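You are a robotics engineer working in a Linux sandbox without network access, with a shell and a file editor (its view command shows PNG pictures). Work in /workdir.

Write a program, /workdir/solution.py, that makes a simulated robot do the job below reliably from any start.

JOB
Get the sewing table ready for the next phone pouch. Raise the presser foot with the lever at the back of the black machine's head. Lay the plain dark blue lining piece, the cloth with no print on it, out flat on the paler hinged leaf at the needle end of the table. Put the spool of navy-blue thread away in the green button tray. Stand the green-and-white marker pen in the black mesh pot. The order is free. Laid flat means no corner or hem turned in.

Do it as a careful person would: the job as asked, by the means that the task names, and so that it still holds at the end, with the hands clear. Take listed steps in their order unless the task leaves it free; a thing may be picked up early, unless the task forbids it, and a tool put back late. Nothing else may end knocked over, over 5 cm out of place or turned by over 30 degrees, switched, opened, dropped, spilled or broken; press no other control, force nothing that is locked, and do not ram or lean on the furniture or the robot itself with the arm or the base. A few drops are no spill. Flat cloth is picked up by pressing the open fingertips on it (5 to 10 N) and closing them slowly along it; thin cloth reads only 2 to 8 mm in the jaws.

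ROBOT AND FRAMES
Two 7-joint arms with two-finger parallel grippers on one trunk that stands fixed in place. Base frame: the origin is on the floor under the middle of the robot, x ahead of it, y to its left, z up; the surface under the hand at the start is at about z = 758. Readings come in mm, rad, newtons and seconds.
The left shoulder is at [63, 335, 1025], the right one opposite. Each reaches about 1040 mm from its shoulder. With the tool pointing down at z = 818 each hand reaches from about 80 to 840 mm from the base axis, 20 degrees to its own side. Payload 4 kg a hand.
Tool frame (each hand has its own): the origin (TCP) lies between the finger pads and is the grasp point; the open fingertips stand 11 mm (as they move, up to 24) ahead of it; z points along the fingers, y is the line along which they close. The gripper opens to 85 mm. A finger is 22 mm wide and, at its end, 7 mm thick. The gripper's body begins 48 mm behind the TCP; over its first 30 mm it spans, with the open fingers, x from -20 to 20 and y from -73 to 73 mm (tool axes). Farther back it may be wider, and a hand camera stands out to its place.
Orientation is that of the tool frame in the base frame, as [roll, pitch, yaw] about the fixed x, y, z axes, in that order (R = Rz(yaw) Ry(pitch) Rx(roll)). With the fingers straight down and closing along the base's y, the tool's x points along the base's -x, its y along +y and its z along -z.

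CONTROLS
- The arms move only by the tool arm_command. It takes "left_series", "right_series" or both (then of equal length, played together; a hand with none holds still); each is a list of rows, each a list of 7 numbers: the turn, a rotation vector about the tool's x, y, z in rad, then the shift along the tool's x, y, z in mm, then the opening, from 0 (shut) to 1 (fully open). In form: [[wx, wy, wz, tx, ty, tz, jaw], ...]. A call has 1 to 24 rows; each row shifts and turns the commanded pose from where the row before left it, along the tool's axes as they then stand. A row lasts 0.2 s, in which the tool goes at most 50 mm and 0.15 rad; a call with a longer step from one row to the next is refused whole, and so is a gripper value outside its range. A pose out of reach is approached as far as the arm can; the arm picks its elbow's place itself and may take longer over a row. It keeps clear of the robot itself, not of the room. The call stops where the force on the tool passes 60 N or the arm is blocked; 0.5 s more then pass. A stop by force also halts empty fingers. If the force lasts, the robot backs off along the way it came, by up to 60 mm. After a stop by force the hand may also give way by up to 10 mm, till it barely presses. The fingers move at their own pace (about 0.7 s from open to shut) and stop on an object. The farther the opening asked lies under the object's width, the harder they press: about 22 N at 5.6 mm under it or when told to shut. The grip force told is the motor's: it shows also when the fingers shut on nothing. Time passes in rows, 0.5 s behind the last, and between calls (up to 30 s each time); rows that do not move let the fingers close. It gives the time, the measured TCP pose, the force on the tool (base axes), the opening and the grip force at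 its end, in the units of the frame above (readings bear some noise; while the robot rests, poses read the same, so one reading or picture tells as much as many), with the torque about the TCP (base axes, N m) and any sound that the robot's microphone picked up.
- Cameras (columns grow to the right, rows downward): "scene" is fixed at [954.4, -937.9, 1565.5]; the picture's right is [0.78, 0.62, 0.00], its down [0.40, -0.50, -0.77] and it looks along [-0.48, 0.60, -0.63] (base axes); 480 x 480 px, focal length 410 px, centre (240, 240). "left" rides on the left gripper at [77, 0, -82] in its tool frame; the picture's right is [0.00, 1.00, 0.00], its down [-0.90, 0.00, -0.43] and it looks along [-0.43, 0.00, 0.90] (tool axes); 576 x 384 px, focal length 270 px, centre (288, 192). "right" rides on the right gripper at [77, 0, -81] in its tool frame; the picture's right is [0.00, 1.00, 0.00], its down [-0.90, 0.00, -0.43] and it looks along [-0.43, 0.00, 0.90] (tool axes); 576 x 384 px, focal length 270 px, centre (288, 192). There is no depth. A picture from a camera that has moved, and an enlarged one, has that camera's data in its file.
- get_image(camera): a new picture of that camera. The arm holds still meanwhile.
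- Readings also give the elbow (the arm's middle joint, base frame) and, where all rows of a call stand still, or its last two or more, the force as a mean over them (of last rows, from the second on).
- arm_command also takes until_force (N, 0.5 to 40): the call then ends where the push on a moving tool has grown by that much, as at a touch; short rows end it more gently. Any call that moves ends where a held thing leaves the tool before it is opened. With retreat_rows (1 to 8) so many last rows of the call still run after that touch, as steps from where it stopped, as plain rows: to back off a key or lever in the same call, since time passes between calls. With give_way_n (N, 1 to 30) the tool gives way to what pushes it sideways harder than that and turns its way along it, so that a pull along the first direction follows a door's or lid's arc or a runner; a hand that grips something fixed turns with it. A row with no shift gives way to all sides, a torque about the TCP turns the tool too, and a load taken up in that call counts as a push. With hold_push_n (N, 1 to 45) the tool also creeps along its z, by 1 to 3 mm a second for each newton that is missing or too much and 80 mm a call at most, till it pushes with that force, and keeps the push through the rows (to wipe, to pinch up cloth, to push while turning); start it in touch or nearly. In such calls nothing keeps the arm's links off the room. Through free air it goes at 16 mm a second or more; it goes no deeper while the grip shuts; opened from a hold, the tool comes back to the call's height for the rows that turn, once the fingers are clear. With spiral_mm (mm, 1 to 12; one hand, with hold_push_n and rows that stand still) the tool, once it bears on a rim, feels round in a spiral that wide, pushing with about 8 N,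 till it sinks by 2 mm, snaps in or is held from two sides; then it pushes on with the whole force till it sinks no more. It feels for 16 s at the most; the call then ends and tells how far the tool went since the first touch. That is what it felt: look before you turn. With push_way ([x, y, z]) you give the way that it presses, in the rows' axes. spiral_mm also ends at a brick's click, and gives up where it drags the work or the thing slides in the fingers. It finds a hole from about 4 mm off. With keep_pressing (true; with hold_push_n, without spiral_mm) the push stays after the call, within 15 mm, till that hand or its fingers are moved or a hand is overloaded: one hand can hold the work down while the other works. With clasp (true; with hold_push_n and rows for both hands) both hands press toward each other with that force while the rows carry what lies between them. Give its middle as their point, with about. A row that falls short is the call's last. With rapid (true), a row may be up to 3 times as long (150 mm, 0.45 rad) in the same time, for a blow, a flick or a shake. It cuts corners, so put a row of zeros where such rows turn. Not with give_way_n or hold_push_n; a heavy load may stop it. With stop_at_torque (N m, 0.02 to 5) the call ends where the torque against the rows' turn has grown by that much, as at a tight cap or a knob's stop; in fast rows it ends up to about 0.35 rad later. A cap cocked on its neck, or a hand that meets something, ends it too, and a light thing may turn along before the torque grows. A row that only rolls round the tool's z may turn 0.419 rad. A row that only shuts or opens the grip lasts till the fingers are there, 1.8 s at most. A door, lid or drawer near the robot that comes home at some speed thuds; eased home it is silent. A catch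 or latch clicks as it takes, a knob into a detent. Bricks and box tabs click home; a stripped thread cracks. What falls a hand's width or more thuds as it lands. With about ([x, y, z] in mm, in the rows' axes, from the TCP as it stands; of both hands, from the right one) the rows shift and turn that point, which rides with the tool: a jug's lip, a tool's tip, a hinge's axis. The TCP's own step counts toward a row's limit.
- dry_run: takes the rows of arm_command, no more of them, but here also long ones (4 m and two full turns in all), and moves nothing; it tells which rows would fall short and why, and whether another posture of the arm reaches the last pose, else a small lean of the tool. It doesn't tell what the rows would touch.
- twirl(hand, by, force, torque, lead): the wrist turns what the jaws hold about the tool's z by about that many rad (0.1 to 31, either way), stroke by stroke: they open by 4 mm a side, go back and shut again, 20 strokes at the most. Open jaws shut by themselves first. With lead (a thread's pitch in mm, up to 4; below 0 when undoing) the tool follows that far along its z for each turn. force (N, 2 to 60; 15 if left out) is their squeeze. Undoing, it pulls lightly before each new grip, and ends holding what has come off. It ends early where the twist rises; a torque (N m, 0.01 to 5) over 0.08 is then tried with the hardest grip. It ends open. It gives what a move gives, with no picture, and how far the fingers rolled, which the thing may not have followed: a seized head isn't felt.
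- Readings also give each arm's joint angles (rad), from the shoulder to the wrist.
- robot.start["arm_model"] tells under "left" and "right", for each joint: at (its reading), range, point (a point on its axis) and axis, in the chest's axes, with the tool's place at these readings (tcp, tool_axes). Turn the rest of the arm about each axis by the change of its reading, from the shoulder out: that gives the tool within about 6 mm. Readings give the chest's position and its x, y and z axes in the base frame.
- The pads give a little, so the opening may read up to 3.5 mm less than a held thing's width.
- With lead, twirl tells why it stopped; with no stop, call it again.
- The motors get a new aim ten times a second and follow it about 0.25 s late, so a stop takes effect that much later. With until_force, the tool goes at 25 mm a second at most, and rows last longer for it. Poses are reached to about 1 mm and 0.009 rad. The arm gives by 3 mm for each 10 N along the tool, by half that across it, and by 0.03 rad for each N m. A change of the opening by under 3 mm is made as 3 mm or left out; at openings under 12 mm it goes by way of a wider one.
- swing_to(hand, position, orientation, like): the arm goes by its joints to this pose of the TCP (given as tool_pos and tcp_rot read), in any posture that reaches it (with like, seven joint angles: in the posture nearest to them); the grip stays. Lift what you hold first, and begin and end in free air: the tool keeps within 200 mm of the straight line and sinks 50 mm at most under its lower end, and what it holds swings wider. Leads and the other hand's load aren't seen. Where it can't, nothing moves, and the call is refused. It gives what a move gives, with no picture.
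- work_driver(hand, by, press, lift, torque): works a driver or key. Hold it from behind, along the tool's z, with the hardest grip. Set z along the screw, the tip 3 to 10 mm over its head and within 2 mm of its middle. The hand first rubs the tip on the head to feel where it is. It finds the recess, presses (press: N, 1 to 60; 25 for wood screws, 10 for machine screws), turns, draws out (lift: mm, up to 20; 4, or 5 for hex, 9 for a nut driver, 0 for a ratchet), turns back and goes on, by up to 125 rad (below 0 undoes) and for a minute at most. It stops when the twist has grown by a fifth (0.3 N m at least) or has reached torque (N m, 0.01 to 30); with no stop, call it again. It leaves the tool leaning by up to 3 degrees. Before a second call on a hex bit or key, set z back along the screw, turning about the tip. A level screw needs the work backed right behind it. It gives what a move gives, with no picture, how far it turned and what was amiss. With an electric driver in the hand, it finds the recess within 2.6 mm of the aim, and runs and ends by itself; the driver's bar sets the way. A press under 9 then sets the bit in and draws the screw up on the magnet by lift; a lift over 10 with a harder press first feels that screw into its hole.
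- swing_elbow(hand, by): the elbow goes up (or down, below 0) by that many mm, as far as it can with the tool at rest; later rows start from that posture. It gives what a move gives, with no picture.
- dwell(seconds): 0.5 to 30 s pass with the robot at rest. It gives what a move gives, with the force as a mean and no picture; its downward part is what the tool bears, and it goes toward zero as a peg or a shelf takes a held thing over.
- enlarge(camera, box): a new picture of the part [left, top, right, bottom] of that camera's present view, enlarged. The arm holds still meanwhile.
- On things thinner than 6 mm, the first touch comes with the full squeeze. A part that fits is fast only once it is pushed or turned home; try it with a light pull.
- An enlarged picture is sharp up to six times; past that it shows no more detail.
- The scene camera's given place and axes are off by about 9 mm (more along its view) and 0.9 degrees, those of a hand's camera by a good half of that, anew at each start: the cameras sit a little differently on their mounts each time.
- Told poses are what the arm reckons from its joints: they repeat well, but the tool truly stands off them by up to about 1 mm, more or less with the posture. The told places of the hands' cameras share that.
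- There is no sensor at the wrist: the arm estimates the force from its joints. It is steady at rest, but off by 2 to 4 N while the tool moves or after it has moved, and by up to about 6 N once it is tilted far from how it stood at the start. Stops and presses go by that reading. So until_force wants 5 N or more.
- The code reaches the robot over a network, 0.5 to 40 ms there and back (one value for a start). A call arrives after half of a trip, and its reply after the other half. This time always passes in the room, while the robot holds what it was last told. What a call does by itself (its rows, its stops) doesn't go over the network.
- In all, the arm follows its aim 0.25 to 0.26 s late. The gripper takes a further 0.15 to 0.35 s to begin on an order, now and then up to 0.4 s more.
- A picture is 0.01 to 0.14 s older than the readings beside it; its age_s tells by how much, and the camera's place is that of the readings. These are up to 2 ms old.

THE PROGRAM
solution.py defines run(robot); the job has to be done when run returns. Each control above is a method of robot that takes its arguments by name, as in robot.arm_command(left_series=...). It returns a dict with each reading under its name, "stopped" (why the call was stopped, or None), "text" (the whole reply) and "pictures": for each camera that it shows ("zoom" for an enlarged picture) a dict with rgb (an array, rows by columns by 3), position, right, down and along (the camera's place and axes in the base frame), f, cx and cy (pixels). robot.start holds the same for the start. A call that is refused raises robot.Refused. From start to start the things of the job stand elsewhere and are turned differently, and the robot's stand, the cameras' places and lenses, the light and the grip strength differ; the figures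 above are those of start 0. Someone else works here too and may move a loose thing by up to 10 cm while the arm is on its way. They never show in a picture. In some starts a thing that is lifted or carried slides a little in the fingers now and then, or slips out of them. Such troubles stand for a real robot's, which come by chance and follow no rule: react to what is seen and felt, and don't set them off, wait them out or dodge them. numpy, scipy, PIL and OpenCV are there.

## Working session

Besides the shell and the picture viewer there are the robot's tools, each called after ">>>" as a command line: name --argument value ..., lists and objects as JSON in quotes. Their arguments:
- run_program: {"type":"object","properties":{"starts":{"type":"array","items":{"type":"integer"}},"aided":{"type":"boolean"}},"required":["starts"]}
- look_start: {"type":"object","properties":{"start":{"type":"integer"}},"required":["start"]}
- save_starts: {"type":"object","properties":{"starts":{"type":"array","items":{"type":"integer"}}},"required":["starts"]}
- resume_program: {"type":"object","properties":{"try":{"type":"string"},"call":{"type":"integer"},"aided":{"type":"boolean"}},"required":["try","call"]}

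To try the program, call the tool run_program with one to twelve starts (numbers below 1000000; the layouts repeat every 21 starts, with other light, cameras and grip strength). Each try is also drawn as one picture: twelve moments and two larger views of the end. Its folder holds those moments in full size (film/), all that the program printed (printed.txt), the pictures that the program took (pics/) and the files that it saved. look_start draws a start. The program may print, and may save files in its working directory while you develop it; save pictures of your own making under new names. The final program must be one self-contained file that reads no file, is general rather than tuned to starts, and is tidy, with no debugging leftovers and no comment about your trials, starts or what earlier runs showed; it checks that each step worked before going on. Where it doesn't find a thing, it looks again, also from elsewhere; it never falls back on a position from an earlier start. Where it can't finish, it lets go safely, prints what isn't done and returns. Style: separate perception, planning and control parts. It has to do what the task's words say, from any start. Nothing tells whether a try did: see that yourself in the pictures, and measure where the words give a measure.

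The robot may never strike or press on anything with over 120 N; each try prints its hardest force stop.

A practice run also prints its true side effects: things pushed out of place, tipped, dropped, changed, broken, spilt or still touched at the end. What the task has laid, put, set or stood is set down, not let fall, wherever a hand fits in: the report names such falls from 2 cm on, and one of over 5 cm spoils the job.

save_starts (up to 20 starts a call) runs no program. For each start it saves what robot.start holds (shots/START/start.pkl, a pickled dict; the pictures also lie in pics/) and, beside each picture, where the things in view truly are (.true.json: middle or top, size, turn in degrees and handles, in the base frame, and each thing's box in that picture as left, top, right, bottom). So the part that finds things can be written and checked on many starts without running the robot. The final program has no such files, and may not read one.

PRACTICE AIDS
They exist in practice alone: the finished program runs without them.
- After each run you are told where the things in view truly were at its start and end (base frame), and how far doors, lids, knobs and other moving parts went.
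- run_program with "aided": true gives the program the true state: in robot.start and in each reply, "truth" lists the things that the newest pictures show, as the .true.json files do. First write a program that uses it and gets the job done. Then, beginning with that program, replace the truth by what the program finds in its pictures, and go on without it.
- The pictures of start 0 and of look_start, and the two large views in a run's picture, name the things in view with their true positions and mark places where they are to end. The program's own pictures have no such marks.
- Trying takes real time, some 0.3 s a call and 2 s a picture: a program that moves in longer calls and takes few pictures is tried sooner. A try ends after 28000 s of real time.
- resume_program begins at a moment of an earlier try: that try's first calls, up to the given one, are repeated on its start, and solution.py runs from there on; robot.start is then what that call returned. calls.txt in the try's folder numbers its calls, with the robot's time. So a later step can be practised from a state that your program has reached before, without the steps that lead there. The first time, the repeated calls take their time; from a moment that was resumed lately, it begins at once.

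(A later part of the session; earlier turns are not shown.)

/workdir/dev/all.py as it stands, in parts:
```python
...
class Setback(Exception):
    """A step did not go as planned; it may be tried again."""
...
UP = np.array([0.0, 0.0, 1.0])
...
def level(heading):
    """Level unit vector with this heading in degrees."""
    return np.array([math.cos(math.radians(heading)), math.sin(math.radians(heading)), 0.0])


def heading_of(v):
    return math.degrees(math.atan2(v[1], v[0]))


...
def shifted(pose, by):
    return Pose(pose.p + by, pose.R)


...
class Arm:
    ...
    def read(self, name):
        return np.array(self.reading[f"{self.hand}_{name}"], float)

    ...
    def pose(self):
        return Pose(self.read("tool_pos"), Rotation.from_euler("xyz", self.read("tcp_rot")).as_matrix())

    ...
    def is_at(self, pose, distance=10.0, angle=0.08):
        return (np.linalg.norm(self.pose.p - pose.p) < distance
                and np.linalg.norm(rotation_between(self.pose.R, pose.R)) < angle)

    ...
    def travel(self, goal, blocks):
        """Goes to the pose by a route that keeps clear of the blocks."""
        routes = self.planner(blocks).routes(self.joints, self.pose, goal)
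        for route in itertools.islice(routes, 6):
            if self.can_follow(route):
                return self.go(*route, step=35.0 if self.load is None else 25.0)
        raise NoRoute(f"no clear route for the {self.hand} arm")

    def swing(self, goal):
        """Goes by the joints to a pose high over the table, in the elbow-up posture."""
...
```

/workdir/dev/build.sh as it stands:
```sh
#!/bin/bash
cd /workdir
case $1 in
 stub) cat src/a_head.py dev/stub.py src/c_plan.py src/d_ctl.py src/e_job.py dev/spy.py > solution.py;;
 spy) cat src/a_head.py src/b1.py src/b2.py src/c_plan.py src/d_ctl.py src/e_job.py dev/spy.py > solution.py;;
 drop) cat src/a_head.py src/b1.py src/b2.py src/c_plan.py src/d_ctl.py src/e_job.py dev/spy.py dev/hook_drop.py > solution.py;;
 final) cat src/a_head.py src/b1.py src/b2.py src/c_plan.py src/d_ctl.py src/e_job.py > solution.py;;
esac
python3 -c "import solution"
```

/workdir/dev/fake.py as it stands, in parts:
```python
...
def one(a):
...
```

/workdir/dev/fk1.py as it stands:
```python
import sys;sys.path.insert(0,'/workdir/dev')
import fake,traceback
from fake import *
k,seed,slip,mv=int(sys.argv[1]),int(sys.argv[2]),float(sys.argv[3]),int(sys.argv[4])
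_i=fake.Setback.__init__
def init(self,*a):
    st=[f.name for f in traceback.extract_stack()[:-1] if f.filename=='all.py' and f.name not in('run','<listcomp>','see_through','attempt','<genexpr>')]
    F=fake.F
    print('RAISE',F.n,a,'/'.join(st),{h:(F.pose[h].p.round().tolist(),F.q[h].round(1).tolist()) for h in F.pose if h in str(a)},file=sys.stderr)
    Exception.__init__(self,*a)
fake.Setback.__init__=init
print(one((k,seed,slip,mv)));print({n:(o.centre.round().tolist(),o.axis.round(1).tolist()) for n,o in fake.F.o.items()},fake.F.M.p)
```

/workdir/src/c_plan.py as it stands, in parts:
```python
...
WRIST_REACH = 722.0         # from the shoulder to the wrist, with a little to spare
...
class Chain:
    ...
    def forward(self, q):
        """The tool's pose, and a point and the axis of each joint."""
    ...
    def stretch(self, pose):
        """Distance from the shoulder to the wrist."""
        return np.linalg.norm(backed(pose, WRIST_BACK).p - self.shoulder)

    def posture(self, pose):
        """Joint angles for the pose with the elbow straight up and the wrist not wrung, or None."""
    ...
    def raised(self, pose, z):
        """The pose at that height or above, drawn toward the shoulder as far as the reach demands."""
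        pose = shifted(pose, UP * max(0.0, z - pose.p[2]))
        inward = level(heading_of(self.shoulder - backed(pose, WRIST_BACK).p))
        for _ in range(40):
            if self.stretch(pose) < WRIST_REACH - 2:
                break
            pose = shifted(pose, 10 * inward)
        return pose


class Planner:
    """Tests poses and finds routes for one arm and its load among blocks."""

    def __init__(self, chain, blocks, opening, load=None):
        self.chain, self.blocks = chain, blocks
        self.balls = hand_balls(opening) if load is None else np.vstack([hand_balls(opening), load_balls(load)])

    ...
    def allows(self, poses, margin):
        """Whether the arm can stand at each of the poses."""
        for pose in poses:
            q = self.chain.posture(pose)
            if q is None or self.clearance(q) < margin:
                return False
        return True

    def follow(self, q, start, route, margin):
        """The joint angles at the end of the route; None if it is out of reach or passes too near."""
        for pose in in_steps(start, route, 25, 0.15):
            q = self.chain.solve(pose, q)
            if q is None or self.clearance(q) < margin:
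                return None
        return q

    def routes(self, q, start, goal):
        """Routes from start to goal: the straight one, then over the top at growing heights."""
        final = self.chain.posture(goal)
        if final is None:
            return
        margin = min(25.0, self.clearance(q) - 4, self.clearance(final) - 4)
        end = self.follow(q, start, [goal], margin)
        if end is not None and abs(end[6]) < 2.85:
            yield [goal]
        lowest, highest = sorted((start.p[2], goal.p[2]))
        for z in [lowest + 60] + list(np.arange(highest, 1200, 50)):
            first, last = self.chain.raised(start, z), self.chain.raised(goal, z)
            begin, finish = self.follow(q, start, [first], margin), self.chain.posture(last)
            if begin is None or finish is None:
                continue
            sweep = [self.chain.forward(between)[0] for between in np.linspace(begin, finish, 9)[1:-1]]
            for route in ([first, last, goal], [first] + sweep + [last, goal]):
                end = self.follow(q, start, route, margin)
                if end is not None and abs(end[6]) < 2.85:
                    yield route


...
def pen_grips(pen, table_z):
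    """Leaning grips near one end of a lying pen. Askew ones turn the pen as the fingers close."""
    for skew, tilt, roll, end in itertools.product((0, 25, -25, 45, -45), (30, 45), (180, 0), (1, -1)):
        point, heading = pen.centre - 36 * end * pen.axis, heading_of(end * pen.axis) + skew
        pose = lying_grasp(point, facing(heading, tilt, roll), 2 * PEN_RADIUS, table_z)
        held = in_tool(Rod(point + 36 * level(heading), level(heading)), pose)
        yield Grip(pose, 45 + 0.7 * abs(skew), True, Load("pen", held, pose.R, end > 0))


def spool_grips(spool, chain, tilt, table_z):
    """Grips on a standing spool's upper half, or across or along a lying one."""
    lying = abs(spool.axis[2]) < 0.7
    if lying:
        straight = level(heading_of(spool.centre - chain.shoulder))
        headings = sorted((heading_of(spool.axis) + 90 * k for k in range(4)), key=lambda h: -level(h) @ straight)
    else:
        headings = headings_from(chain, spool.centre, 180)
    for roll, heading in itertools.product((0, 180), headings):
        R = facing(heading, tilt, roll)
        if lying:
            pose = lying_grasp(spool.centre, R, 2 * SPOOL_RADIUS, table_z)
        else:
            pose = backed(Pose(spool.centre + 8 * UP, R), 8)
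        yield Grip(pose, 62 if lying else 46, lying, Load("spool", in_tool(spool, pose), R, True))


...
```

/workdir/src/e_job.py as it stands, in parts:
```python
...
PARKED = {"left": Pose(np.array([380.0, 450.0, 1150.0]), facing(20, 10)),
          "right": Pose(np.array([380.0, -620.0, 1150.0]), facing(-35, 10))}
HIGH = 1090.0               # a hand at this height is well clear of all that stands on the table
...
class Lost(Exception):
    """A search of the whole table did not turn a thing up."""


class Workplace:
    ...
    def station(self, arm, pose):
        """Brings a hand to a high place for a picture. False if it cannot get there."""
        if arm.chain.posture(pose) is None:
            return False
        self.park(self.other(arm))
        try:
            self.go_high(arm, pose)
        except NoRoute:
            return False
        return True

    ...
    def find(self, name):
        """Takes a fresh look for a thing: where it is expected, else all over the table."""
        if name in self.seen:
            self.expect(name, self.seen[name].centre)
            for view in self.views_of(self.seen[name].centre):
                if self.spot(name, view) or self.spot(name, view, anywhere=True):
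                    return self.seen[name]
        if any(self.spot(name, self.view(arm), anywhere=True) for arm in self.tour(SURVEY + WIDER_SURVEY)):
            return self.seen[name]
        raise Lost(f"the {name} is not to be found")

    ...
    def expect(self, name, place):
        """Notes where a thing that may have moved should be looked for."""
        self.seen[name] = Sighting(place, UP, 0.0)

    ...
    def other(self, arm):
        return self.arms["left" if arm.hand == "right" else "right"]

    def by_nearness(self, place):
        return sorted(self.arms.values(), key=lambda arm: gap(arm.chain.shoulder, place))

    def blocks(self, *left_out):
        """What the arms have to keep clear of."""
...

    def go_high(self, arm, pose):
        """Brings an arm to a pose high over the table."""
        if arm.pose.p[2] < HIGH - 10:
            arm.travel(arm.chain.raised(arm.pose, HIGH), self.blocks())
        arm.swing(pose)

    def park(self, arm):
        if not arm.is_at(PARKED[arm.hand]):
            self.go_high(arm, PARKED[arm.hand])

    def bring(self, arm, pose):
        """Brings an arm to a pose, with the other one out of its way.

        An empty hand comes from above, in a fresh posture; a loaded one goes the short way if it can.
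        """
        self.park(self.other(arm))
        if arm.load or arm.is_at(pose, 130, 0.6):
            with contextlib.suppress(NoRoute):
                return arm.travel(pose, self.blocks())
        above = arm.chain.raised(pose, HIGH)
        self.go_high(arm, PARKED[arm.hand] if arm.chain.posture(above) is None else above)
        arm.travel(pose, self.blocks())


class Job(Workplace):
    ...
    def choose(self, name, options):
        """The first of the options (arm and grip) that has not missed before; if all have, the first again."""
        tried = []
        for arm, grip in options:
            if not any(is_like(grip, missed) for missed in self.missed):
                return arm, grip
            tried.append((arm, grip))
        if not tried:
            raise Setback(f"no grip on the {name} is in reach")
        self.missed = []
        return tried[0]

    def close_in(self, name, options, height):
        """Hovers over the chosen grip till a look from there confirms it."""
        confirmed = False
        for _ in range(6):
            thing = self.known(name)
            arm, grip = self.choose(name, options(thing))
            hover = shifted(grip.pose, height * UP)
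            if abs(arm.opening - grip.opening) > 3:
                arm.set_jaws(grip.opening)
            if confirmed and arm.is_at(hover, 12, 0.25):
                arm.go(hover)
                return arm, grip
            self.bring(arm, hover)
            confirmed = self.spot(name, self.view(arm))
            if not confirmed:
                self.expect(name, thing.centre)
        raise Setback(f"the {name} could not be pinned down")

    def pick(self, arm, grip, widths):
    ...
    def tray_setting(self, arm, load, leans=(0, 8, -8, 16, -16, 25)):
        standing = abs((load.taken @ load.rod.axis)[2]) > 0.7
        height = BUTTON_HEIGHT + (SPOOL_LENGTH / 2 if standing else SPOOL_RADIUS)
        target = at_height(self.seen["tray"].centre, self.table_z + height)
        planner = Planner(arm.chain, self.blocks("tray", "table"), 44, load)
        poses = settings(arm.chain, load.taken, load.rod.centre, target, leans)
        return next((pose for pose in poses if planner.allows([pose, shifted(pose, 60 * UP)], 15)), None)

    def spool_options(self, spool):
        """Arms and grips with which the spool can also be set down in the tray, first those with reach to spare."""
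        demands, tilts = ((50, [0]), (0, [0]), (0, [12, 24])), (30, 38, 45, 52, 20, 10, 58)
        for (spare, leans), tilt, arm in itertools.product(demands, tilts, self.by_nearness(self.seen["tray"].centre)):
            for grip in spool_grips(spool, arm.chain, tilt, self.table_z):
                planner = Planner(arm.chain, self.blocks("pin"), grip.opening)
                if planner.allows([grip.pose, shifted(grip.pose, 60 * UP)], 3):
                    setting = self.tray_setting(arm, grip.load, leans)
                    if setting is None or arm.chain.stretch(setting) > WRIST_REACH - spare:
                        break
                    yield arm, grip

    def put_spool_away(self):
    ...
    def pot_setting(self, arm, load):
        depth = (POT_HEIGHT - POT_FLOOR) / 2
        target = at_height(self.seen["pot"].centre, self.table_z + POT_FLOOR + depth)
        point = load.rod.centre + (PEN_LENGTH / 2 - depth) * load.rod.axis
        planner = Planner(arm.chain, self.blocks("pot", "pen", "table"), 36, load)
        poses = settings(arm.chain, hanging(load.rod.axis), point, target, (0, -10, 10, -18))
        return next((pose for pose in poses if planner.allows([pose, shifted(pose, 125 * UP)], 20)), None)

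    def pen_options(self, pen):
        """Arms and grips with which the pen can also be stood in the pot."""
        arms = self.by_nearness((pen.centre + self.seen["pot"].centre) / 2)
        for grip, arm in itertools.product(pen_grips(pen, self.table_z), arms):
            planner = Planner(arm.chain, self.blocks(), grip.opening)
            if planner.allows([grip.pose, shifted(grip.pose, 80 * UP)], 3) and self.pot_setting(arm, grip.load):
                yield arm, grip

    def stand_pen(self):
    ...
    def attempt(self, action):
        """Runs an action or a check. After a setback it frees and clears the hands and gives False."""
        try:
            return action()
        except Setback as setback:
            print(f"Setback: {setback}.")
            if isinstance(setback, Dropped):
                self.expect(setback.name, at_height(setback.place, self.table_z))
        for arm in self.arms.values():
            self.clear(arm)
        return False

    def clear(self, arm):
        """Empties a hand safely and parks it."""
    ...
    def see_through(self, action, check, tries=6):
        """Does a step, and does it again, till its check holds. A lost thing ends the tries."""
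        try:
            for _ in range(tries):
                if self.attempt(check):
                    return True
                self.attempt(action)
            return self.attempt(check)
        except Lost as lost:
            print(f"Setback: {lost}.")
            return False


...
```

```bash
cd /workdir && python3 - <<'E'
import re
def sub(f,a,b):
    s=open(f).read();assert s.count(a)==1,(f,a,s.count(a));open(f,'w').write(s.replace(a,b))
sub('src/c_plan.py','''        final = self.chain.posture(goal)
        if final is None:
            return
''','''        final = self.chain.posture(goal)
        if final is None:
            final = self.follow(q, start, [goal], 0)
        if final is None:
            return
''')
sub('src/e_job.py','''        self.park(self.other(arm))
        try:
            self.go_high(arm, pose)
        except NoRoute:''','''        self.park(self.other(arm))
        self.rise(arm)
        try:
            arm.swing(pose)
        except NoRoute:''')
sub('src/e_job.py','''    def go_high(self, arm, pose):
        """Brings an arm to a pose high over the table."""
        if arm.pose.p[2] < HIGH - 10:
            arm.travel(arm.chain.raised(arm.pose, HIGH), self.blocks())
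        arm.swing(pose)

    def park(self, arm):
        if not arm.is_at(PARKED[arm.hand]):
            self.go_high(arm, PARKED[arm.hand])
''','''    def rise(self, arm):
        """Lifts a hand to where it may swing freely."""
        if arm.pose.p[2] < HIGH - 10:
            arm.travel(arm.chain.raised(arm.pose, HIGH), self.blocks())

    def park(self, arm):
        if not arm.is_at(PARKED[arm.hand]):
            self.rise(arm)
            arm.swing(PARKED[arm.hand])
''')
sub('src/e_job.py','''        self.go_high(arm, PARKED[arm.hand] if arm.chain.posture(above) is None else above)
''','''        self.rise(arm)
        arm.swing(PARKED[arm.hand] if arm.chain.posture(above) is None else above)
''')
sub('src/e_job.py','''After a setback it frees and clears the hands and gives False."""''','''After a setback it frees and clears the hands and gives None."""''')
sub('src/e_job.py','''            self.clear(arm)
        return False
''','''            self.clear(arm)
        return None
''')
sub('src/e_job.py','''                if self.attempt(check):
                    return True
                self.attempt(action)
''','''                holds = self.attempt(check)
                if holds:
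                    return True
                if holds is not None:
                    self.attempt(action)
''')
E
export OMP_NUM_THREADS=1; timeout 550 python3 dev/fake.py 0 0 0 42;  timeout 550 python3 dev/fake.py 0.03 0 100 84
```

```text
ok 42 of 42
(19, 103, False, 178, 3, [('spool', [117.0, 136.0, 22.0], 0), ('pen', [106.0, -212.0, 9.0], 52), ('pen', [200.0, -259.0, 9.0], 149), ('pen', [359.0, -445.0, 9.0], -131)], {'Setback: no clear route for the left arm.': 11, 'Not done: put the spool in the tray.': 1})
(1, 106, False, 272, 2, [('spool', [-38.0, -110.0, 14.0], -123), ('pen', [378.0, -253.0, 9.0], 42), ('pen', [323.0, -337.0, 9.0], 94), ('pen', [219.0, -206.0, 9.0], -92)], {'Setback: the spool is not to be found.': 2, 'Not done: put the spool in the tray.': 1})
(4, 109, False, 161, 4, [('spool', [196.0, 97.0, 14.0], 57), ('spool', [159.0, -99.0, 14.0], -95), ('spool', [-34.0, -53.0, 14.0], -113), ('pen', [12.0, -306.0, 9.0], -98)], {'Setback: no clear route for the left arm.': 9, 'Not done: put the spool in the tray.': 1})
(5, 110, True, 218, 1, [('spool', [493.0, -307.0, 14.0], -57), ('spool', [276.0, -69.0, 14.0], 100), ('pen', [140.0, -182.0, 9.0], 61), ('pen', [221.0, -229.0, 9.0], 80)], {'Setback: the pen could not be pinned down.': 1})
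(9, 114, False, 187, 1, [('spool', [-2.0, -97.0, 14.0], 12)], {'Setback: the spool is not to be found.': 2, 'Not done: put the spool in the tray.': 1})
(11, 116, False, 139, 30, [('spool', [-61.0, 193.0, 14.0], 90), ('pen', [-62.0, -423.0, 9.0], 88), ('pen', [-43.0, -354.0, 9.0], 119), ('pen', [21.0, -390.0, 9.0], -166)], {'Setback: no grip on the spool is in reach.': 11, 'Not done: put the spool in the tray.': 1})
(13, 118, False, 193, 6, [('spool', [36.0, -337.0, 14.0], -13), ('pen', [66.0, -307.0, 9.0], -141), ('pen', [128.0, -243.0, 9.0], -119)], {'Setback: the right arm fell short of its aim.': 91, 'Setback: no clear route for the right arm.': 29, 'Not done: put the spool in the tray; stand the pen in the pot; lay the lining flat on the leaf.': 1})
(16, 121, False, 179, 10, [('spool', [95.0, 81.0, 14.0], 80), ('pen', [84.0, -235.0, 9.0], -12), ('pen', [47.0, -289.0, 9.0], -56)], {'Setback: no clear route for the left arm.': 5, 'Setback: the right arm fell short of its aim.': 95, 'Setback: no clear route for the right arm.': 30, 'Not done: put the spool in the tray; stand the pen in the pot; lay the lining flat on the leaf.': 1})
(17, 122, False, 116, 29, [('spool', [-33.0, -28.0, 14.0], 121), ('pen', [133.0, -281.0, 9.0], -46)], {'Setback: no grip on the spool is in reach.': 11, 'Not done: put the spool in the tray.': 1})
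(20, 125, False, 136, 14, [('spool', [358.0, 150.0, 14.0], 173), ('spool', [82.0, 221.0, 14.0], -151), ('pen', [129.0, -287.0, 9.0], 47)], {'Setback: no grip on the spool is in reach.': 10, 'Not done: put the spool in the tray.': 1})
(7, 133, False, 129, 2, [('spool', [150.0, 155.0, 14.0], -45), ('pen', [76.0, -348.0, 9.0], 36)], {'Setback: no clear route for the left arm.': 11, 'Not done: put the spool in the tray.': 1})
(9, 135, False, 125, 3, [('spool', [86.0, 117.0, 14.0], -103), ('pen', [13.0, -265.0, 9.0], -77)], {'Setback: no clear route for the left arm.': 11, 'Not done: put the spool in the tray.': 1})
(12, 138, False, 233, 21, [('spool', [3.0, -56.0, 14.0], -68), ('pen', [199.0, -282.0, 9.0], 134), ('pen', [393.0, -349.0, 9.0], 8)], {'Setback: no grip on the spool is in reach.': 11, 'Setback: no grip on the pen is in reach.': 8, 'Not done: put the spool in the tray.': 1})
(19, 145, False, 178, 7, [('spool', [67.0, -44.0, 14.0], -133), ('pen', [45.0, -276.0, 9.0], -143), ('pen', [96.0, -332.0, 9.0], 67)], {'Setback: no clear route for the left arm.': 5, 'Setback: the right arm fell short of its aim.': 89, 'Setback: no clear route for the right arm.': 28, 'Not done: put the spool in the tray; stand the pen in the pot; lay the lining flat on the leaf.': 1})
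(20, 146, False, 204, 6, [('spool', [207.0, 98.0, 14.0], 98), ('pen', [125.0, -281.0, 9.0], 149), ('pen', [103.0, -277.0, 9.0], -17), ('pen', [18.0, -266.0, 9.0], -157)], {'Setback: the right arm fell short of its aim.': 89, 'Setback: no clear route for the right arm.': 28, 'Not done: put the spool in the tray; stand the pen in the pot; lay the lining flat on the leaf.': 1})
(1, 148, False, 118, 1, [('spool', [267.0, -101.0, 14.0], 117), ('pen', [533.0, -361.0, 9.0], -14)], {'Setback: no grip on the pen is in reach.': 11, 'Not done: stand the pen in the pot.': 1})
(2, 149, False, 100, 34, [('spool', [-20.0, -69.0, 14.0], -143)], {'Setback: no grip on the spool is in reach.': 11, 'Not done: put the spool in the tray.': 1})
(3, 150, False, 171, 6, [('pen', [18.0, -283.0, 9.0], -43), ('pen', [-10.0, -283.0, 9.0], -33)], {'Setback: no clear route for the right arm.': 29, 'Setback: the right arm fell short of its aim.': 90, 'Not done: put the spool in the tray; stand the pen in the pot; lay the lining flat on the leaf.': 1})
(4, 151, False, 149, 11, [('spool', [90.0, 91.0, 14.0], -3), ('pen', [252.0, -83.0, 9.0], -52)], {'Setback: no clear route for the left arm.': 11, 'Not done: put the spool in the tray.': 1})
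(5, 152, False, 143, 8, [('spool', [258.0, 147.0, 14.0], -8), ('spool', [260.0, 25.0, 14.0], 65), ('spool', [221.0, -316.0, 14.0], 64), ('spool', [405.0, -258.0, 22.0], 0)], {'Setback: no grip on the spool is in reach.': 8, 'Not done: put the spool in the tray.': 1})
(8, 155, False, 163, 17, [('spool', [10.0, -33.0, 14.0], -169), ('pen', [54.0, -325.0, 9.0], -5), ('pen', [76.0, -396.0, 9.0], -30)], {'Setback: no grip on the spool is in reach.': 11, 'Setback: the right arm fell short of its aim.': 90, 'Setback: no clear route for the right arm.': 22, 'Not done: put the spool in the tray; stand the pen in the pot; lay the lining flat on the leaf.': 1})
(9, 156, False, 130, 8, [('spool', [85.0, 120.0, 14.0], 24), ('pen', [193.0, -240.0, 9.0], -29), ('pen', [141.0, -215.0, 9.0], 56)], {'Setback: no grip on the spool is in reach.': 11, 'Not done: put the spool in the tray.': 1})
(10, 157, False, 147, 20, [('spool', [-82.0, 139.0, 14.0], -50), ('spool', [92.0, -84.0, 22.0], 0), ('spool', [-13.0, -56.0, 14.0], -33), ('pen', [5.0, -370.0, 9.0], -67)], {'Setback: no grip on the spool is in reach.': 9, 'Not done: put the spool in the tray.': 1})
(11, 158, False, 188, 6, [('spool', [202.0, 201.0, 22.0], 0), ('pen', [152.0, -275.0, 9.0], -98), ('pen', [27.0, -286.0, 9.0], -91)], {'Setback: no clear route for the right arm.': 29, 'Setback: the right arm fell short of its aim.': 90, 'Not done: put the spool in the tray; stand the pen in the pot; lay the lining flat on the leaf.': 1})
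(12, 159, False, 145, 4, [('spool', [135.0, -281.0, 14.0], -85), ('spool', [286.0, -259.0, 14.0], 170)], {'Setback: no grip on the spool is in reach.': 10, 'Not done: put the spool in the tray.': 1})
(15, 162, False, 201, 6, [('spool', [138.0, -59.0, 14.0], -87), ('pen', [78.0, -256.0, 9.0], -83), ('pen', [101.0, -305.0, 9.0], -52), ('pen', [109.0, -297.0, 9.0], -164)], {'Setback: the right arm fell short of its aim.': 89, 'Setback: no clear route for the right arm.': 28, 'Not done: put the spool in the tray; stand the pen in the pot; lay the lining flat on the leaf.': 1})
(18, 165, False, 92, 18, [('spool', [69.0, 285.0, 14.0], -117)], {'Setback: no grip on the spool is in reach.': 11, 'Not done: put the spool in the tray.': 1})
(19, 166, False, 182, 25, [('spool', [27.0, 174.0, 14.0], -19), ('pen', [-12.0, -300.0, 9.0], -118), ('pen', [117.0, -328.0, 9.0], -57), ('pen', [131.0, -375.0, 9.0], 98)], {'Setback: no grip on the spool is in reach.': 11, 'Setback: the right arm fell short of its aim.': 85, 'Setback: no clear route for the right arm.': 21, 'Not done: put the spool in the tray; stand the pen in the pot; lay the lining flat on the leaf.': 1})
(20, 167, False, 102, 24, [('spool', [20.0, -49.0, 14.0], 22)], {'Setback: no grip on the spool is in reach.': 11, 'Not done: put the spool in the tray.': 1})
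(3, 171, False, 132, 9, [('spool', [41.0, -45.0, 14.0], -97), ('pen', [5.0, -349.0, 9.0], -40)], {'Setback: no clear route for the right arm.': 11, 'Not done: put the spool in the tray.': 1})
(4, 172, False, 136, 2, [('spool', [231.0, 104.0, 14.0], -127), ('spool', [125.0, 104.0, 14.0], 24), ('spool', [114.0, 49.0, 14.0], -34)], {'Setback: no clear route for the left arm.': 9, 'Not done: put the spool in the tray.': 1})
(5, 173, False, 174, 6, [('pen', [41.0, -400.0, 9.0], -165), ('pen', [17.0, -358.0, 9.0], -31)], {'Setback: the right arm fell short of its aim.': 92, 'Setback: no clear route for the right arm.': 29, 'Not done: put the spool in the tray; stand the pen in the pot; lay the lining flat on the leaf.': 1})
(9, 177, False, 163, 7, [('spool', [65.0, 17.0, 14.0], -15), ('pen', [-14.0, -303.0, 9.0], 69), ('pen', [162.0, -249.0, 9.0], 77), ('pen', [203.0, -244.0, 9.0], -138)], {'Setback: no clear route for the left arm.': 11, 'Not done: put the spool in the tray.': 1})
(11, 179, False, 150, 24, [('spool', [27.0, 11.0, 14.0], -125), ('pen', [-54.0, -234.0, 9.0], 124), ('pen', [-38.0, -237.0, 9.0], 67), ('pen', [96.0, -242.0, 9.0], 112)], {'Setback: no grip on the spool is in reach.': 11, 'Not done: put the spool in the tray.': 1})
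ok 51 of 84
```

```bash
cd /workdir && export OMP_NUM_THREADS=1; for a in "5 173" "3 150" "13 118" "19 103" "7 133" "3 171"; do python3 dev/fk1.py $a 0.03 0 2>&1 | grep -v slipped | head -4 | cut -c1-260; echo; done
```

```text
RAISE 80 ('no clear route for the right arm',) clear/park/rise/travel {'right': ([586.0, -335.0, 794.0], [-0.0, 1.2, -0.2, 0.8, 0.3, 1.7, 0.1])}
RAISE 81 ('no clear route for the right arm',) clear/park/rise/travel {'right': ([600.0, -331.0, 850.0], [-0.0, 1.2, -0.2, 0.6, 0.3, 1.9, 0.1])}
RAISE 82 ('the right arm fell short of its aim',) clear/feel/move {'right': ([609.0, -329.0, 884.0], [0.0, 1.2, -0.2, 0.5, 0.3, 2.0, 0.2])}
RAISE 82 ('no clear route for the right arm',) clear/park/rise/travel {'right': ([609.0, -329.0, 884.0], [0.0, 1.2, -0.2, 0.5, 0.3, 2.0, 0.2])}

RAISE 77 ('no clear route for the right arm',) clear/park/rise/travel {'right': ([550.0, -363.0, 801.0], [-0.3, 1.0, -0.1, 1.1, -0.2, 1.4, -0.5])}
RAISE 78 ('no clear route for the right arm',) clear/park/rise/travel {'right': ([561.0, -373.0, 857.0], [-0.3, 1.0, -0.1, 1.0, -0.2, 1.6, -0.5])}
RAISE 79 ('no clear route for the right arm',) clear/park/rise/travel {'right': ([572.0, -383.0, 913.0], [-0.3, 1.0, -0.1, 0.9, -0.2, 1.7, -0.5])}
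RAISE 80 ('no clear route for the right arm',) stand_pen/close_in/known/find/views_of/station/rise/travel {'right': ([583.0, -393.0, 969.0], [-0.3, 1.0, -0.1, 0.7, -0.2, 1.9, -0.6])}

RAISE 99 ('no clear route for the right arm',) clear/park/rise/travel {'right': ([613.0, -227.0, 869.0], [0.1, 1.0, -0.3, 0.9, 0.4, 1.5, 0.2])}
RAISE 100 ('no clear route for the right arm',) clear/park/rise/travel {'right': ([619.0, -221.0, 927.0], [0.2, 1.0, -0.3, 0.8, 0.4, 1.7, 0.2])}
RAISE 101 ('no clear route for the right arm',) clear/park/rise/travel {'right': ([626.0, -214.0, 986.0], [0.2, 1.0, -0.3, 0.6, 0.4, 1.9, 0.3])}
RAISE 102 ('the right arm fell short of its aim',) clear/feel/move {'right': ([627.0, -212.0, 1001.0], [0.2, 1.0, -0.3, 0.5, 0.4, 2.0, 0.3])}

RAISE 52 ('no clear route for the left arm',) put_spool_away/close_in/bring/travel {'left': ([380.0, 450.0, 1150.0], [-0.4, -0.1, 0.0, 1.6, -0.0, 1.4, 0.0])}
RAISE 53 ('no clear route for the left arm',) put_spool_away/close_in/bring/travel {'left': ([380.0, 450.0, 1150.0], [-0.4, -0.1, 0.0, 1.6, -0.0, 1.4, 0.0])}
RAISE 54 ('no clear route for the left arm',) put_spool_away/close_in/bring/travel {'left': ([380.0, 450.0, 1150.0], [-0.4, -0.1, 0.0, 1.6, -0.0, 1.4, 0.0])}
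RAISE 55 ('no clear route for the left arm',) put_spool_away/close_in/bring/travel {'left': ([380.0, 450.0, 1150.0], [-0.4, -0.1, 0.0, 1.6, -0.0, 1.4, 0.0])}

RAISE 48 ('no clear route for the left arm',) put_spool_away/close_in/bring/travel {'left': ([380.0, 450.0, 1150.0], [-0.4, -0.1, 0.0, 1.6, -0.0, 1.4, 0.0])}
RAISE 49 ('no clear route for the left arm',) put_spool_away/close_in/bring/travel {'left': ([380.0, 450.0, 1150.0], [-0.4, -0.1, 0.0, 1.6, -0.0, 1.4, 0.0])}
RAISE 50 ('no clear route for the left arm',) put_spool_away/close_in/bring/travel {'left': ([380.0, 450.0, 1150.0], [-0.4, -0.1, 0.0, 1.6, -0.0, 1.4, 0.0])}
RAISE 51 ('no clear route for the left arm',) put_spool_away/close_in/bring/travel {'left': ([380.0, 450.0, 1150.0], [-0.4, -0.1, 0.0, 1.6, -0.0, 1.4, 0.0])}

RAISE 62 ('no clear route for the right arm',) put_spool_away/close_in/bring/travel {'right': ([380.0, -620.0, 1150.0], [-0.8, 0.2, 0.0, 1.4, -0.0, 1.4, 0.1])}
RAISE 63 ('no clear route for the right arm',) put_spool_away/close_in/bring/travel {'right': ([380.0, -620.0, 1150.0], [-0.8, 0.2, 0.0, 1.4, -0.0, 1.4, 0.1])}
RAISE 64 ('no clear route for the right arm',) put_spool_away/close_in/bring/travel {'right': ([380.0, -620.0, 1150.0], [-0.8, 0.2, 0.0, 1.4, -0.0, 1.4, 0.1])}
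RAISE 65 ('no clear route for the right arm',) put_spool_away/close_in/bring/travel {'right': ([380.0, -620.0, 1150.0], [-0.8, 0.2, 0.0, 1.4, -0.0, 1.4, 0.1])}
```

```bash
cd /workdir && python3 - <<'E'
def sub(f,a,b):
    s=open(f).read();assert s.count(a)==1,(f,a,s.count(a));open(f,'w').write(s.replace(a,b))
sub('src/c_plan.py','''            pose = shifted(pose, 10 * inward)
        return pose
''','''            pose = shifted(pose, 10 * inward)
        return pose

    def heaved(self, q, z):
        """The pose at that height that comes of raising the whole arm at the shoulder."""
        q = np.array(q)
        while self.forward(q)[0].p[2] < z and q[1] > -0.5:
            q[1] -= 0.03
        return self.forward(q)[0]
''')
sub('src/e_job.py','''            arm.travel(arm.chain.raised(arm.pose, HIGH), self.blocks())

''','''            try:
                arm.travel(arm.chain.raised(arm.pose, HIGH), self.blocks())
            except NoRoute:
                arm.travel(arm.chain.heaved(arm.joints, HIGH), self.blocks())

''')
sub('src/e_job.py','''        above = arm.chain.raised(pose, HIGH)
        self.rise(arm)
        arm.swing(PARKED[arm.hand] if arm.chain.posture(above) is None else above)
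        arm.travel(pose, self.blocks())
''','''        self.rise(arm)
        for above in arm.chain.approaches(pose, HIGH):
            with contextlib.suppress(NoRoute):
                arm.swing(above)
                return arm.travel(pose, self.blocks())
        arm.swing(PARKED[arm.hand])
        arm.travel(pose, self.blocks())
''')
sub('src/c_plan.py','''        return self.forward(q)[0]
''','''        return self.forward(q)[0]

    def approaches(self, pose, z):
        """Poses at that height from which the hand may come down to the given one."""
        q = self.posture(pose)
        return [] if q is None else [self.raised(pose, z), self.heaved(q, z)]
''')
sub('src/e_job.py','''            self.bring(arm, hover)
            confirmed =''','''            try:
                self.bring(arm, hover)
            except NoRoute:
                self.missed.append(grip)
                continue
            confirmed =''')
sub('src/c_plan.py','''itertools.product((0, 25, -25, 45, -45), (30, 45), (180, 0), (1, -1))''','''itertools.product((0, 25, -25, 45, -45), (30, 45, 56), (180, 0), (1, -1))''')
sub('src/c_plan.py','''        headings = sorted((heading_of(spool.axis) + 90 * k for k in range(4)), key=lambda h: -level(h) @ straight)
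''','''        square = sorted((heading_of(spool.axis) + 90 * k for k in range(4)), key=lambda h: -level(h) @ straight)
        headings = [heading + skew for skew in (0, 22, -22) for heading in square]
''')
sub('src/e_job.py','''        """Arms and grips with which the spool can also be set down in the tray, first those with reach to spare."""
        demands, tilts = ((50, [0]), (0, [0]), (0, [12, 24])), (30, 38, 45, 52, 20, 10, 58)
''','''        """Arms and grips for the spool: first those that reach the tray with ease, last those that only move it."""
        demands, tilts = ((50, [0]), (0, [0]), (0, [12, 24]), (0, None)), (30, 38, 45, 52, 20, 10, 58)
''')
sub('src/e_job.py','''                    setting = self.tray_setting(arm, grip.load, leans)
                    if setting is None or arm.chain.stretch(setting) > WRIST_REACH - spare:
                        break
                    yield arm, grip
''','''                    setting = self.tray_setting(arm, grip.load, leans) if leans else grip.pose
                    if setting is None or arm.chain.stretch(setting) > WRIST_REACH - spare:
                        break
                    yield arm, grip
''')
sub('src/e_job.py','''        """Arms and grips with which the pen can also be stood in the pot."""
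        arms = self.by_nearness((pen.centre + self.seen["pot"].centre) / 2)
        for grip, arm in itertools.product(pen_grips(pen, self.table_z), arms):
            planner = Planner(arm.chain, self.blocks(), grip.opening)
            if planner.allows([grip.pose, shifted(grip.pose, 80 * UP)], 3) and self.pot_setting(arm, grip.load):
                yield arm, grip
''','''        """Arms and grips for the pen: first those that can stand it in the pot, then those that only move it."""
        arms = self.by_nearness((pen.centre + self.seen["pot"].centre) / 2)
        for direct, grip, arm in itertools.product((True, False), pen_grips(pen, self.table_z), arms):
            if Planner(arm.chain, self.blocks(), grip.opening).allows([grip.pose, shifted(grip.pose, 80 * UP)], 3):
                if not direct or self.pot_setting(arm, grip.load):
                    yield arm, grip
''')
E
export OMP_NUM_THREADS=1;  timeout 570 python3 dev/fake.py 0.03 0 100 84 | cut -c1-330
```

```text
(19, 103, True, 196, 2, [('spool', [117.0, 136.0, 22.0], 0), ('spool', [99.0, 349.0, 14.0], 52), ('spool', [289.0, 244.0, 14.0], 149), ('pen', [30.0, -404.0, 9.0], -131)], {'Setback: the spool could not be pinned down.': 1})
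(1, 106, False, 271, 1, [('spool', [-38.0, -110.0, 14.0], -123), ('pen', [378.0, -253.0, 9.0], 42), ('pen', [323.0, -337.0, 9.0], 94), ('pen', [219.0, -206.0, 9.0], -92)], {'Setback: the spool is not to be found.': 2, 'Not done: put the spool in the tray.': 1})
(4, 109, False, 305, 177, [('spool', [196.0, 97.0, 14.0], 57), ('spool', [159.0, -100.0, 14.0], -95), ('spool', [-34.0, -53.0, 14.0], -113), ('pen', [12.0, -306.0, 9.0], -98)], {'Setback: the spool could not be pinned down.': 9, 'Not done: put the spool in the tray.': 1})
(9, 114, False, 187, 1, [('spool', [-2.0, -97.0, 14.0], 12)], {'Setback: the spool is not to be found.': 2, 'Not done: put the spool in the tray.': 1})
(11, 116, False, 139, 111, [('spool', [-61.0, 193.0, 14.0], 90), ('pen', [-62.0, -423.0, 9.0], 88), ('pen', [-43.0, -354.0, 9.0], 119), ('pen', [21.0, -390.0, 9.0], -166)], {'Setback: no grip on the spool is in reach.': 11, 'Not done: put the spool in the tray.': 1})
```

```bash
cd /workdir && grep -H "slipped" runs/0{08,09,10,11,12}*/printed.txt | head -20; for d in runs/013*; do echo $d; cat $d/printed.txt | head -12; done
```

```text
runs/011_start7/printed.txt:Setback: the pen slipped out of the fingers.
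runs/012_start8/printed.txt:Setback: the pen slipped out of the fingers.
runs/013_start24
Setback: the spool slipped out of the fingers.
Setback: no grip fits both the spool and the tray.
Setback: no grip fits both the spool and the tray.
Setback: no grip fits both the spool and the tray.
Setback: the spool is not to be found.
Setback: the pen slipped out of the fingers.
Setback: the pen slipped out of the fingers.
Setback: no grip fits both the spool and the tray.
Setback: the spool is not to be found.
Setback: no grip fits both the spool and the tray.
Setback: the spool is not to be found.
Not done: put the spool in the tray.
runs/013_start25
Setback: the spool slipped out of the fingers.
Setback: the pen slipped out of the fingers.
Setback: a pose is out of the right arm's reach.
The table is ready.
runs/013_start26
Setback: the spool slipped out of the fingers.
Setback: the pen slipped out of the fingers.
Setback: the pen slipped out of the fingers.
The table is ready.
runs/013_start27
Setback: the spool slipped out of the fingers.
Setback: the pen slipped out of the fingers.
The table is ready.
runs/013_start28
Setback: the spool slipped out of the fingers.
Setback: the spool could not be pinned down.
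Setback: the spool could not be pinned down.
Setback: the spool could not be pinned down.
Setback: the pen slipped out of the fingers.
Setback: the pen slipped out of the fingers.
The table is ready.
runs/013_start29
Setback: the spool slipped out of the fingers.
Setback: a pose is out of the right arm's reach.
Setback: the right arm fell short of its aim.
Setback: the right arm fell short of its aim.
Setback: the right arm fell short of its aim.
Setback: the pen slipped out of the fingers.
Setback: the pen slipped out of the fingers.
Setback: the pen slipped out of the fingers.
The table is ready.
```

```bash
cd /workdir && python3 - <<'E'
def sub(f,a,b):
    s=open(f).read();assert s.count(a)==1,(f,a,s.count(a));open(f,'w').write(s.replace(a,b))
s=open('src/e_job.py').read()
s=s.replace('Lost','DeadEnd').replace('except DeadEnd as lost:\n            print(f"Setback: {lost}.")','except DeadEnd as reason:\n            print(f"Giving up: {reason}.")')
open('src/e_job.py','w').write(s)
sub('src/e_job.py','"""A search of the whole table did not turn a thing up."""','"""A thing is nowhere to be seen, or out of every reach; trying again would not help."""')
sub('src/e_job.py','''            raise Setback(f"no grip on the {name} is in reach")''','''            self.expect(name, self.seen[name].centre)
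            raise DeadEnd(f"no grip on the {name} is in reach")''')
sub('src/e_job.py','A lost thing ends the tries.','A dead end stops the tries.')
E
export OMP_NUM_THREADS=1; dev/build.sh spy; (python3 dev/fake.py 0.03 0 100 84 > /tmp/f1.txt 2>&1 &) 
```

```text
(no output)
```

>>> run_program --starts '[28,32]' --aided true

```text
start 28: the program ran to its end; ended at 372 s after 185 calls; force stops 0; side effects: none; picture: runs/015_start28/film.png
truly, at the start (base frame, mm): presser foot lever middle [449.0, -197.0, 839.0], turned to -0.0 degrees (shut 0.0, open 80.0); quilted lining piece middle [838.0, -579.0, 759.0], its own corners [[934.0, -659.0, 758.0], [942.0, -511.0, 758.0], [744.0, -500.0, 759.0], [737.0, -649.0, 759.0]], 100% lying open; table leaf top top [530.0, -600.0, 758.0], turned 90.0 degrees; navy thread spool middle [500.0, 18.0, 968.0], turned 90.0 degrees; button tray middle [789.0, 31.0, 771.0], turned 150.0 degrees; marker pen middle [480.0, -370.0, 767.0], turned 90.0 degrees; pen pot middle [672.0, -219.0, 807.0], turned -166.0 degrees; bobbin winder lever middle [469.0, 62.0, 954.0], turned to 0.0 degrees (shut 0.0, open 50.0); winder spindle middle [512.0, 58.0, 950.0], turned to 0.0 degrees (shut 0.0, open 360.0); foot pressure screw middle [482.0, -196.0, 956.0], turned to 0.0 degrees (shut -180.0, open 180.0); hand wheel middle [500.0, 119.0, 903.0], turned to -0.0 degrees (shut 0.0, open 360.0); hand crank middle [500.0, 198.0, 956.0], turned to -0.0 degrees (shut 0.0, open 360.0); thread take-up lever middle [500.0, -213.0, 920.0], slid to -0.0 (shut -35.0, open 12.0); needle bar middle [496.0, -199.0, 865.0], slid to 7.7 (shut -3.0, open 29.0); thread tension dial middle [481.0, -222.0, 861.0], turned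 to 0.0 degrees (shut -120.0, open 120.0); presser foot middle [484.0, -200.0, 816.0], slid to -0.0 (shut 0.0, open 10.0)
truly, at the end (base frame, mm): presser foot lever middle [430.0, -197.0, 882.0], turned to 80.0 degrees (shut 0.0, open 80.0); quilted lining piece middle [530.0, -605.0, 759.0], its own corners [[622.0, -691.0, 758.0], [637.0, -543.0, 758.0], [440.0, -522.0, 759.0], [425.0, -669.0, 759.0]], 100% lying open; table leaf top top [530.0, -600.0, 758.0], turned 90.0 degrees; navy thread spool middle [789.0, 30.0, 787.0], turned 102.0 degrees; button tray middle [789.0, 31.0, 771.0], turned 150.0 degrees; marker pen middle [671.0, -217.0, 830.0], turned -137.0 degrees; pen pot middle [672.0, -219.0, 807.0], turned -165.0 degrees; hand crank middle [500.0, 198.0, 956.0], turned to -0.0 degrees (shut 0.0, open 360.0); pink thread spool middle [395.0, 430.0, 779.0], turned 90.0 degrees; white thread spool middle [422.0, 494.0, 779.0], turned 90.0 degrees; black thread spool middle [379.0, 524.0, 779.0], turned 90.0 degrees; empty bobbin middle [470.0, 435.0, 764.0], turned 90.0 degrees; yellow thread spool middle [406.0, 592.0, 779.0], turned 90.0 degrees; pink bobbin middle [488.0, 483.0, 764.0], turned 90.0 degrees; white bobbin middle [452.0, 552.0, 764.0], turned 90.0 degrees; pencil middle [545.0, 500.0, 762.0], turned 93.0 degrees
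truly, parts that move: presser foot lever turns from 0 (shut) to 80 (open) degrees: -0 at the start, -0 to 80 on the way, 80 at the end; bobbin winder lever turns from 0 (shut) to 50 (open) degrees: 0 at the start, 0 to 0 on the way, 0 at the end; winder spindle turns from 0 (shut) to 360 (open) degrees: 0 at the start, 0 to 0 on the way, 0 at the end; foot pressure screw turns from -180 (shut) to 180 (open) degrees: 0 at the start, 0 to 0 on the way, 0 at the end; hand wheel turns from 0 (shut) to 360 (open) degrees: -0 at the start, -0 to -0 on the way, -0 at the end; hand crank turns from 0 (shut) to 360 (open) degrees: -0 at the start, -0 to -0 on the way, -0 at the end; thread take-up lever slides from -35 (shut) to 12 (open) mm: -0 at the start, -0 to -0 on the way, -0 at the end; needle bar slides from -3 (shut) to 29 (open) mm: 7.7 at the start, 7.7 to 7.7 on the way, 7.7 at the end
Setback: the pen slipped out of the fingers.
Setback: the pen slipped out of the fingers.
Setback: the grip on the pen missed.
Setback: the pen slipped out of the fingers.
The table is ready.

start 32: the program ran to its end; ended at 239 s after 112 calls; force stops 0; side effects: none; picture: runs/015_start32/film.png
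truly, at the start (base frame, mm): presser foot lever middle [399.0, -97.0, 839.0], turned to -0.0 degrees (shut 0.0, open 80.0); quilted lining piece middle [788.0, -478.0, 759.0], its own corners [[884.0, -559.0, 758.0], [892.0, -411.0, 758.0], [694.0, -400.0, 759.0], [687.0, -548.0, 759.0]], 100% lying open; table leaf top top [480.0, -500.0, 758.0], turned 90.0 degrees; navy thread spool middle [450.0, 118.0, 968.0], turned 90.0 degrees; button tray middle [857.0, 17.0, 771.0], turned -49.0 degrees; marker pen middle [430.0, -270.0, 767.0], turned 90.0 degrees; pen pot middle [795.0, -157.0, 807.0], turned -77.0 degrees; winder spindle middle [462.0, 158.0, 950.0], turned to 0.0 degrees (shut 0.0, open 360.0); bobbin winder lever middle [418.0, 162.0, 954.0], turned to 0.0 degrees (shut 0.0, open 50.0); foot pressure screw middle [433.0, -96.0, 956.0], turned to 0.0 degrees (shut -180.0, open 180.0); thread take-up lever middle [450.0, -113.0, 920.0], slid to -0.0 (shut -35.0, open 12.0); hand wheel middle [450.0, 219.0, 903.0], turned to -0.0 degrees (shut 0.0, open 360.0); needle bar middle [446.0, -99.0, 865.0], slid to 7.7 (shut -3.0, open 29.0); hand crank middle [450.0, 298.0, 956.0], turned to -0.0 degrees (shut 0.0, open 360.0); thread tension dial middle [431.0, -122.0, 861.0], turned to 0.0 degrees (shut -120.0, open 120.0); stitch length lever middle [502.0, 156.0, 829.0], turned to 22.0 degrees (shut 30.0, open -28.0)
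truly, at the end (base frame, mm): presser foot lever middle [380.0, -97.0, 882.0], turned to 80.0 degrees (shut 0.0, open 80.0); quilted lining piece middle [477.0, -502.0, 759.0], its own corners [[572.0, -583.0, 758.0], [581.0, -435.0, 758.0], [383.0, -423.0, 759.0], [375.0, -572.0, 759.0]], 100% lying open; table leaf top top [480.0, -500.0, 758.0], turned 90.0 degrees; navy thread spool middle [856.0, 17.0, 787.0], turned 97.0 degrees; button tray middle [857.0, 17.0, 771.0], turned -49.0 degrees; marker pen middle [794.0, -157.0, 830.0], turned 67.0 degrees; pen pot middle [795.0, -157.0, 807.0], turned -77.0 degrees; hand crank middle [450.0, 298.0, 956.0], turned to -0.0 degrees (shut 0.0, open 360.0); hand wheel middle [450.0, 219.0, 903.0], turned to -0.0 degrees (shut 0.0, open 360.0); bobbin winder lever middle [418.0, 162.0, 954.0], turned to 0.0 degrees (shut 0.0, open 50.0); winder spindle middle [462.0, 158.0, 950.0], turned to 0.0 degrees (shut 0.0, open 360.0); pink thread spool middle [345.0, 530.0, 779.0], turned 90.0 degrees; white thread spool middle [372.0, 594.0, 779.0], turned 90.0 degrees; black thread spool middle [329.0, 624.0, 779.0], turned 90.0 degrees; pencil middle [495.0, 600.0, 762.0], turned 93.0 degrees; white bobbin middle [402.0, 652.0, 764.0], turned 90.0 degrees
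truly, parts that move: presser foot lever turns from 0 (shut) to 80 (open) degrees: -0 at the start, -0 to 80 on the way, 80 at the end; winder spindle turns from 0 (shut) to 360 (open) degrees: 0 at the start, 0 to 0 on the way, 0 at the end; bobbin winder lever turns from 0 (shut) to 50 (open) degrees: 0 at the start, 0 to 0 on the way, 0 at the end; foot pressure screw turns from -180 (shut) to 180 (open) degrees: 0 at the start, 0 to 0 on the way, 0 at the end; thread take-up lever slides from -35 (shut) to 12 (open) mm: -0 at the start, -0 to -0 on the way, -0 at the end; hand wheel turns from 0 (shut) to 360 (open) degrees: -0 at the start, -0 to -0 on the way, -0 at the end; needle bar slides from -3 (shut) to 29 (open) mm: 7.7 at the start, 7.7 to 7.7 on the way, 7.7 at the end; hand crank turns from 0 (shut) to 360 (open) degrees: -0 at the start, -0 to -0 on the way, -0 at the end
The table is ready.
```

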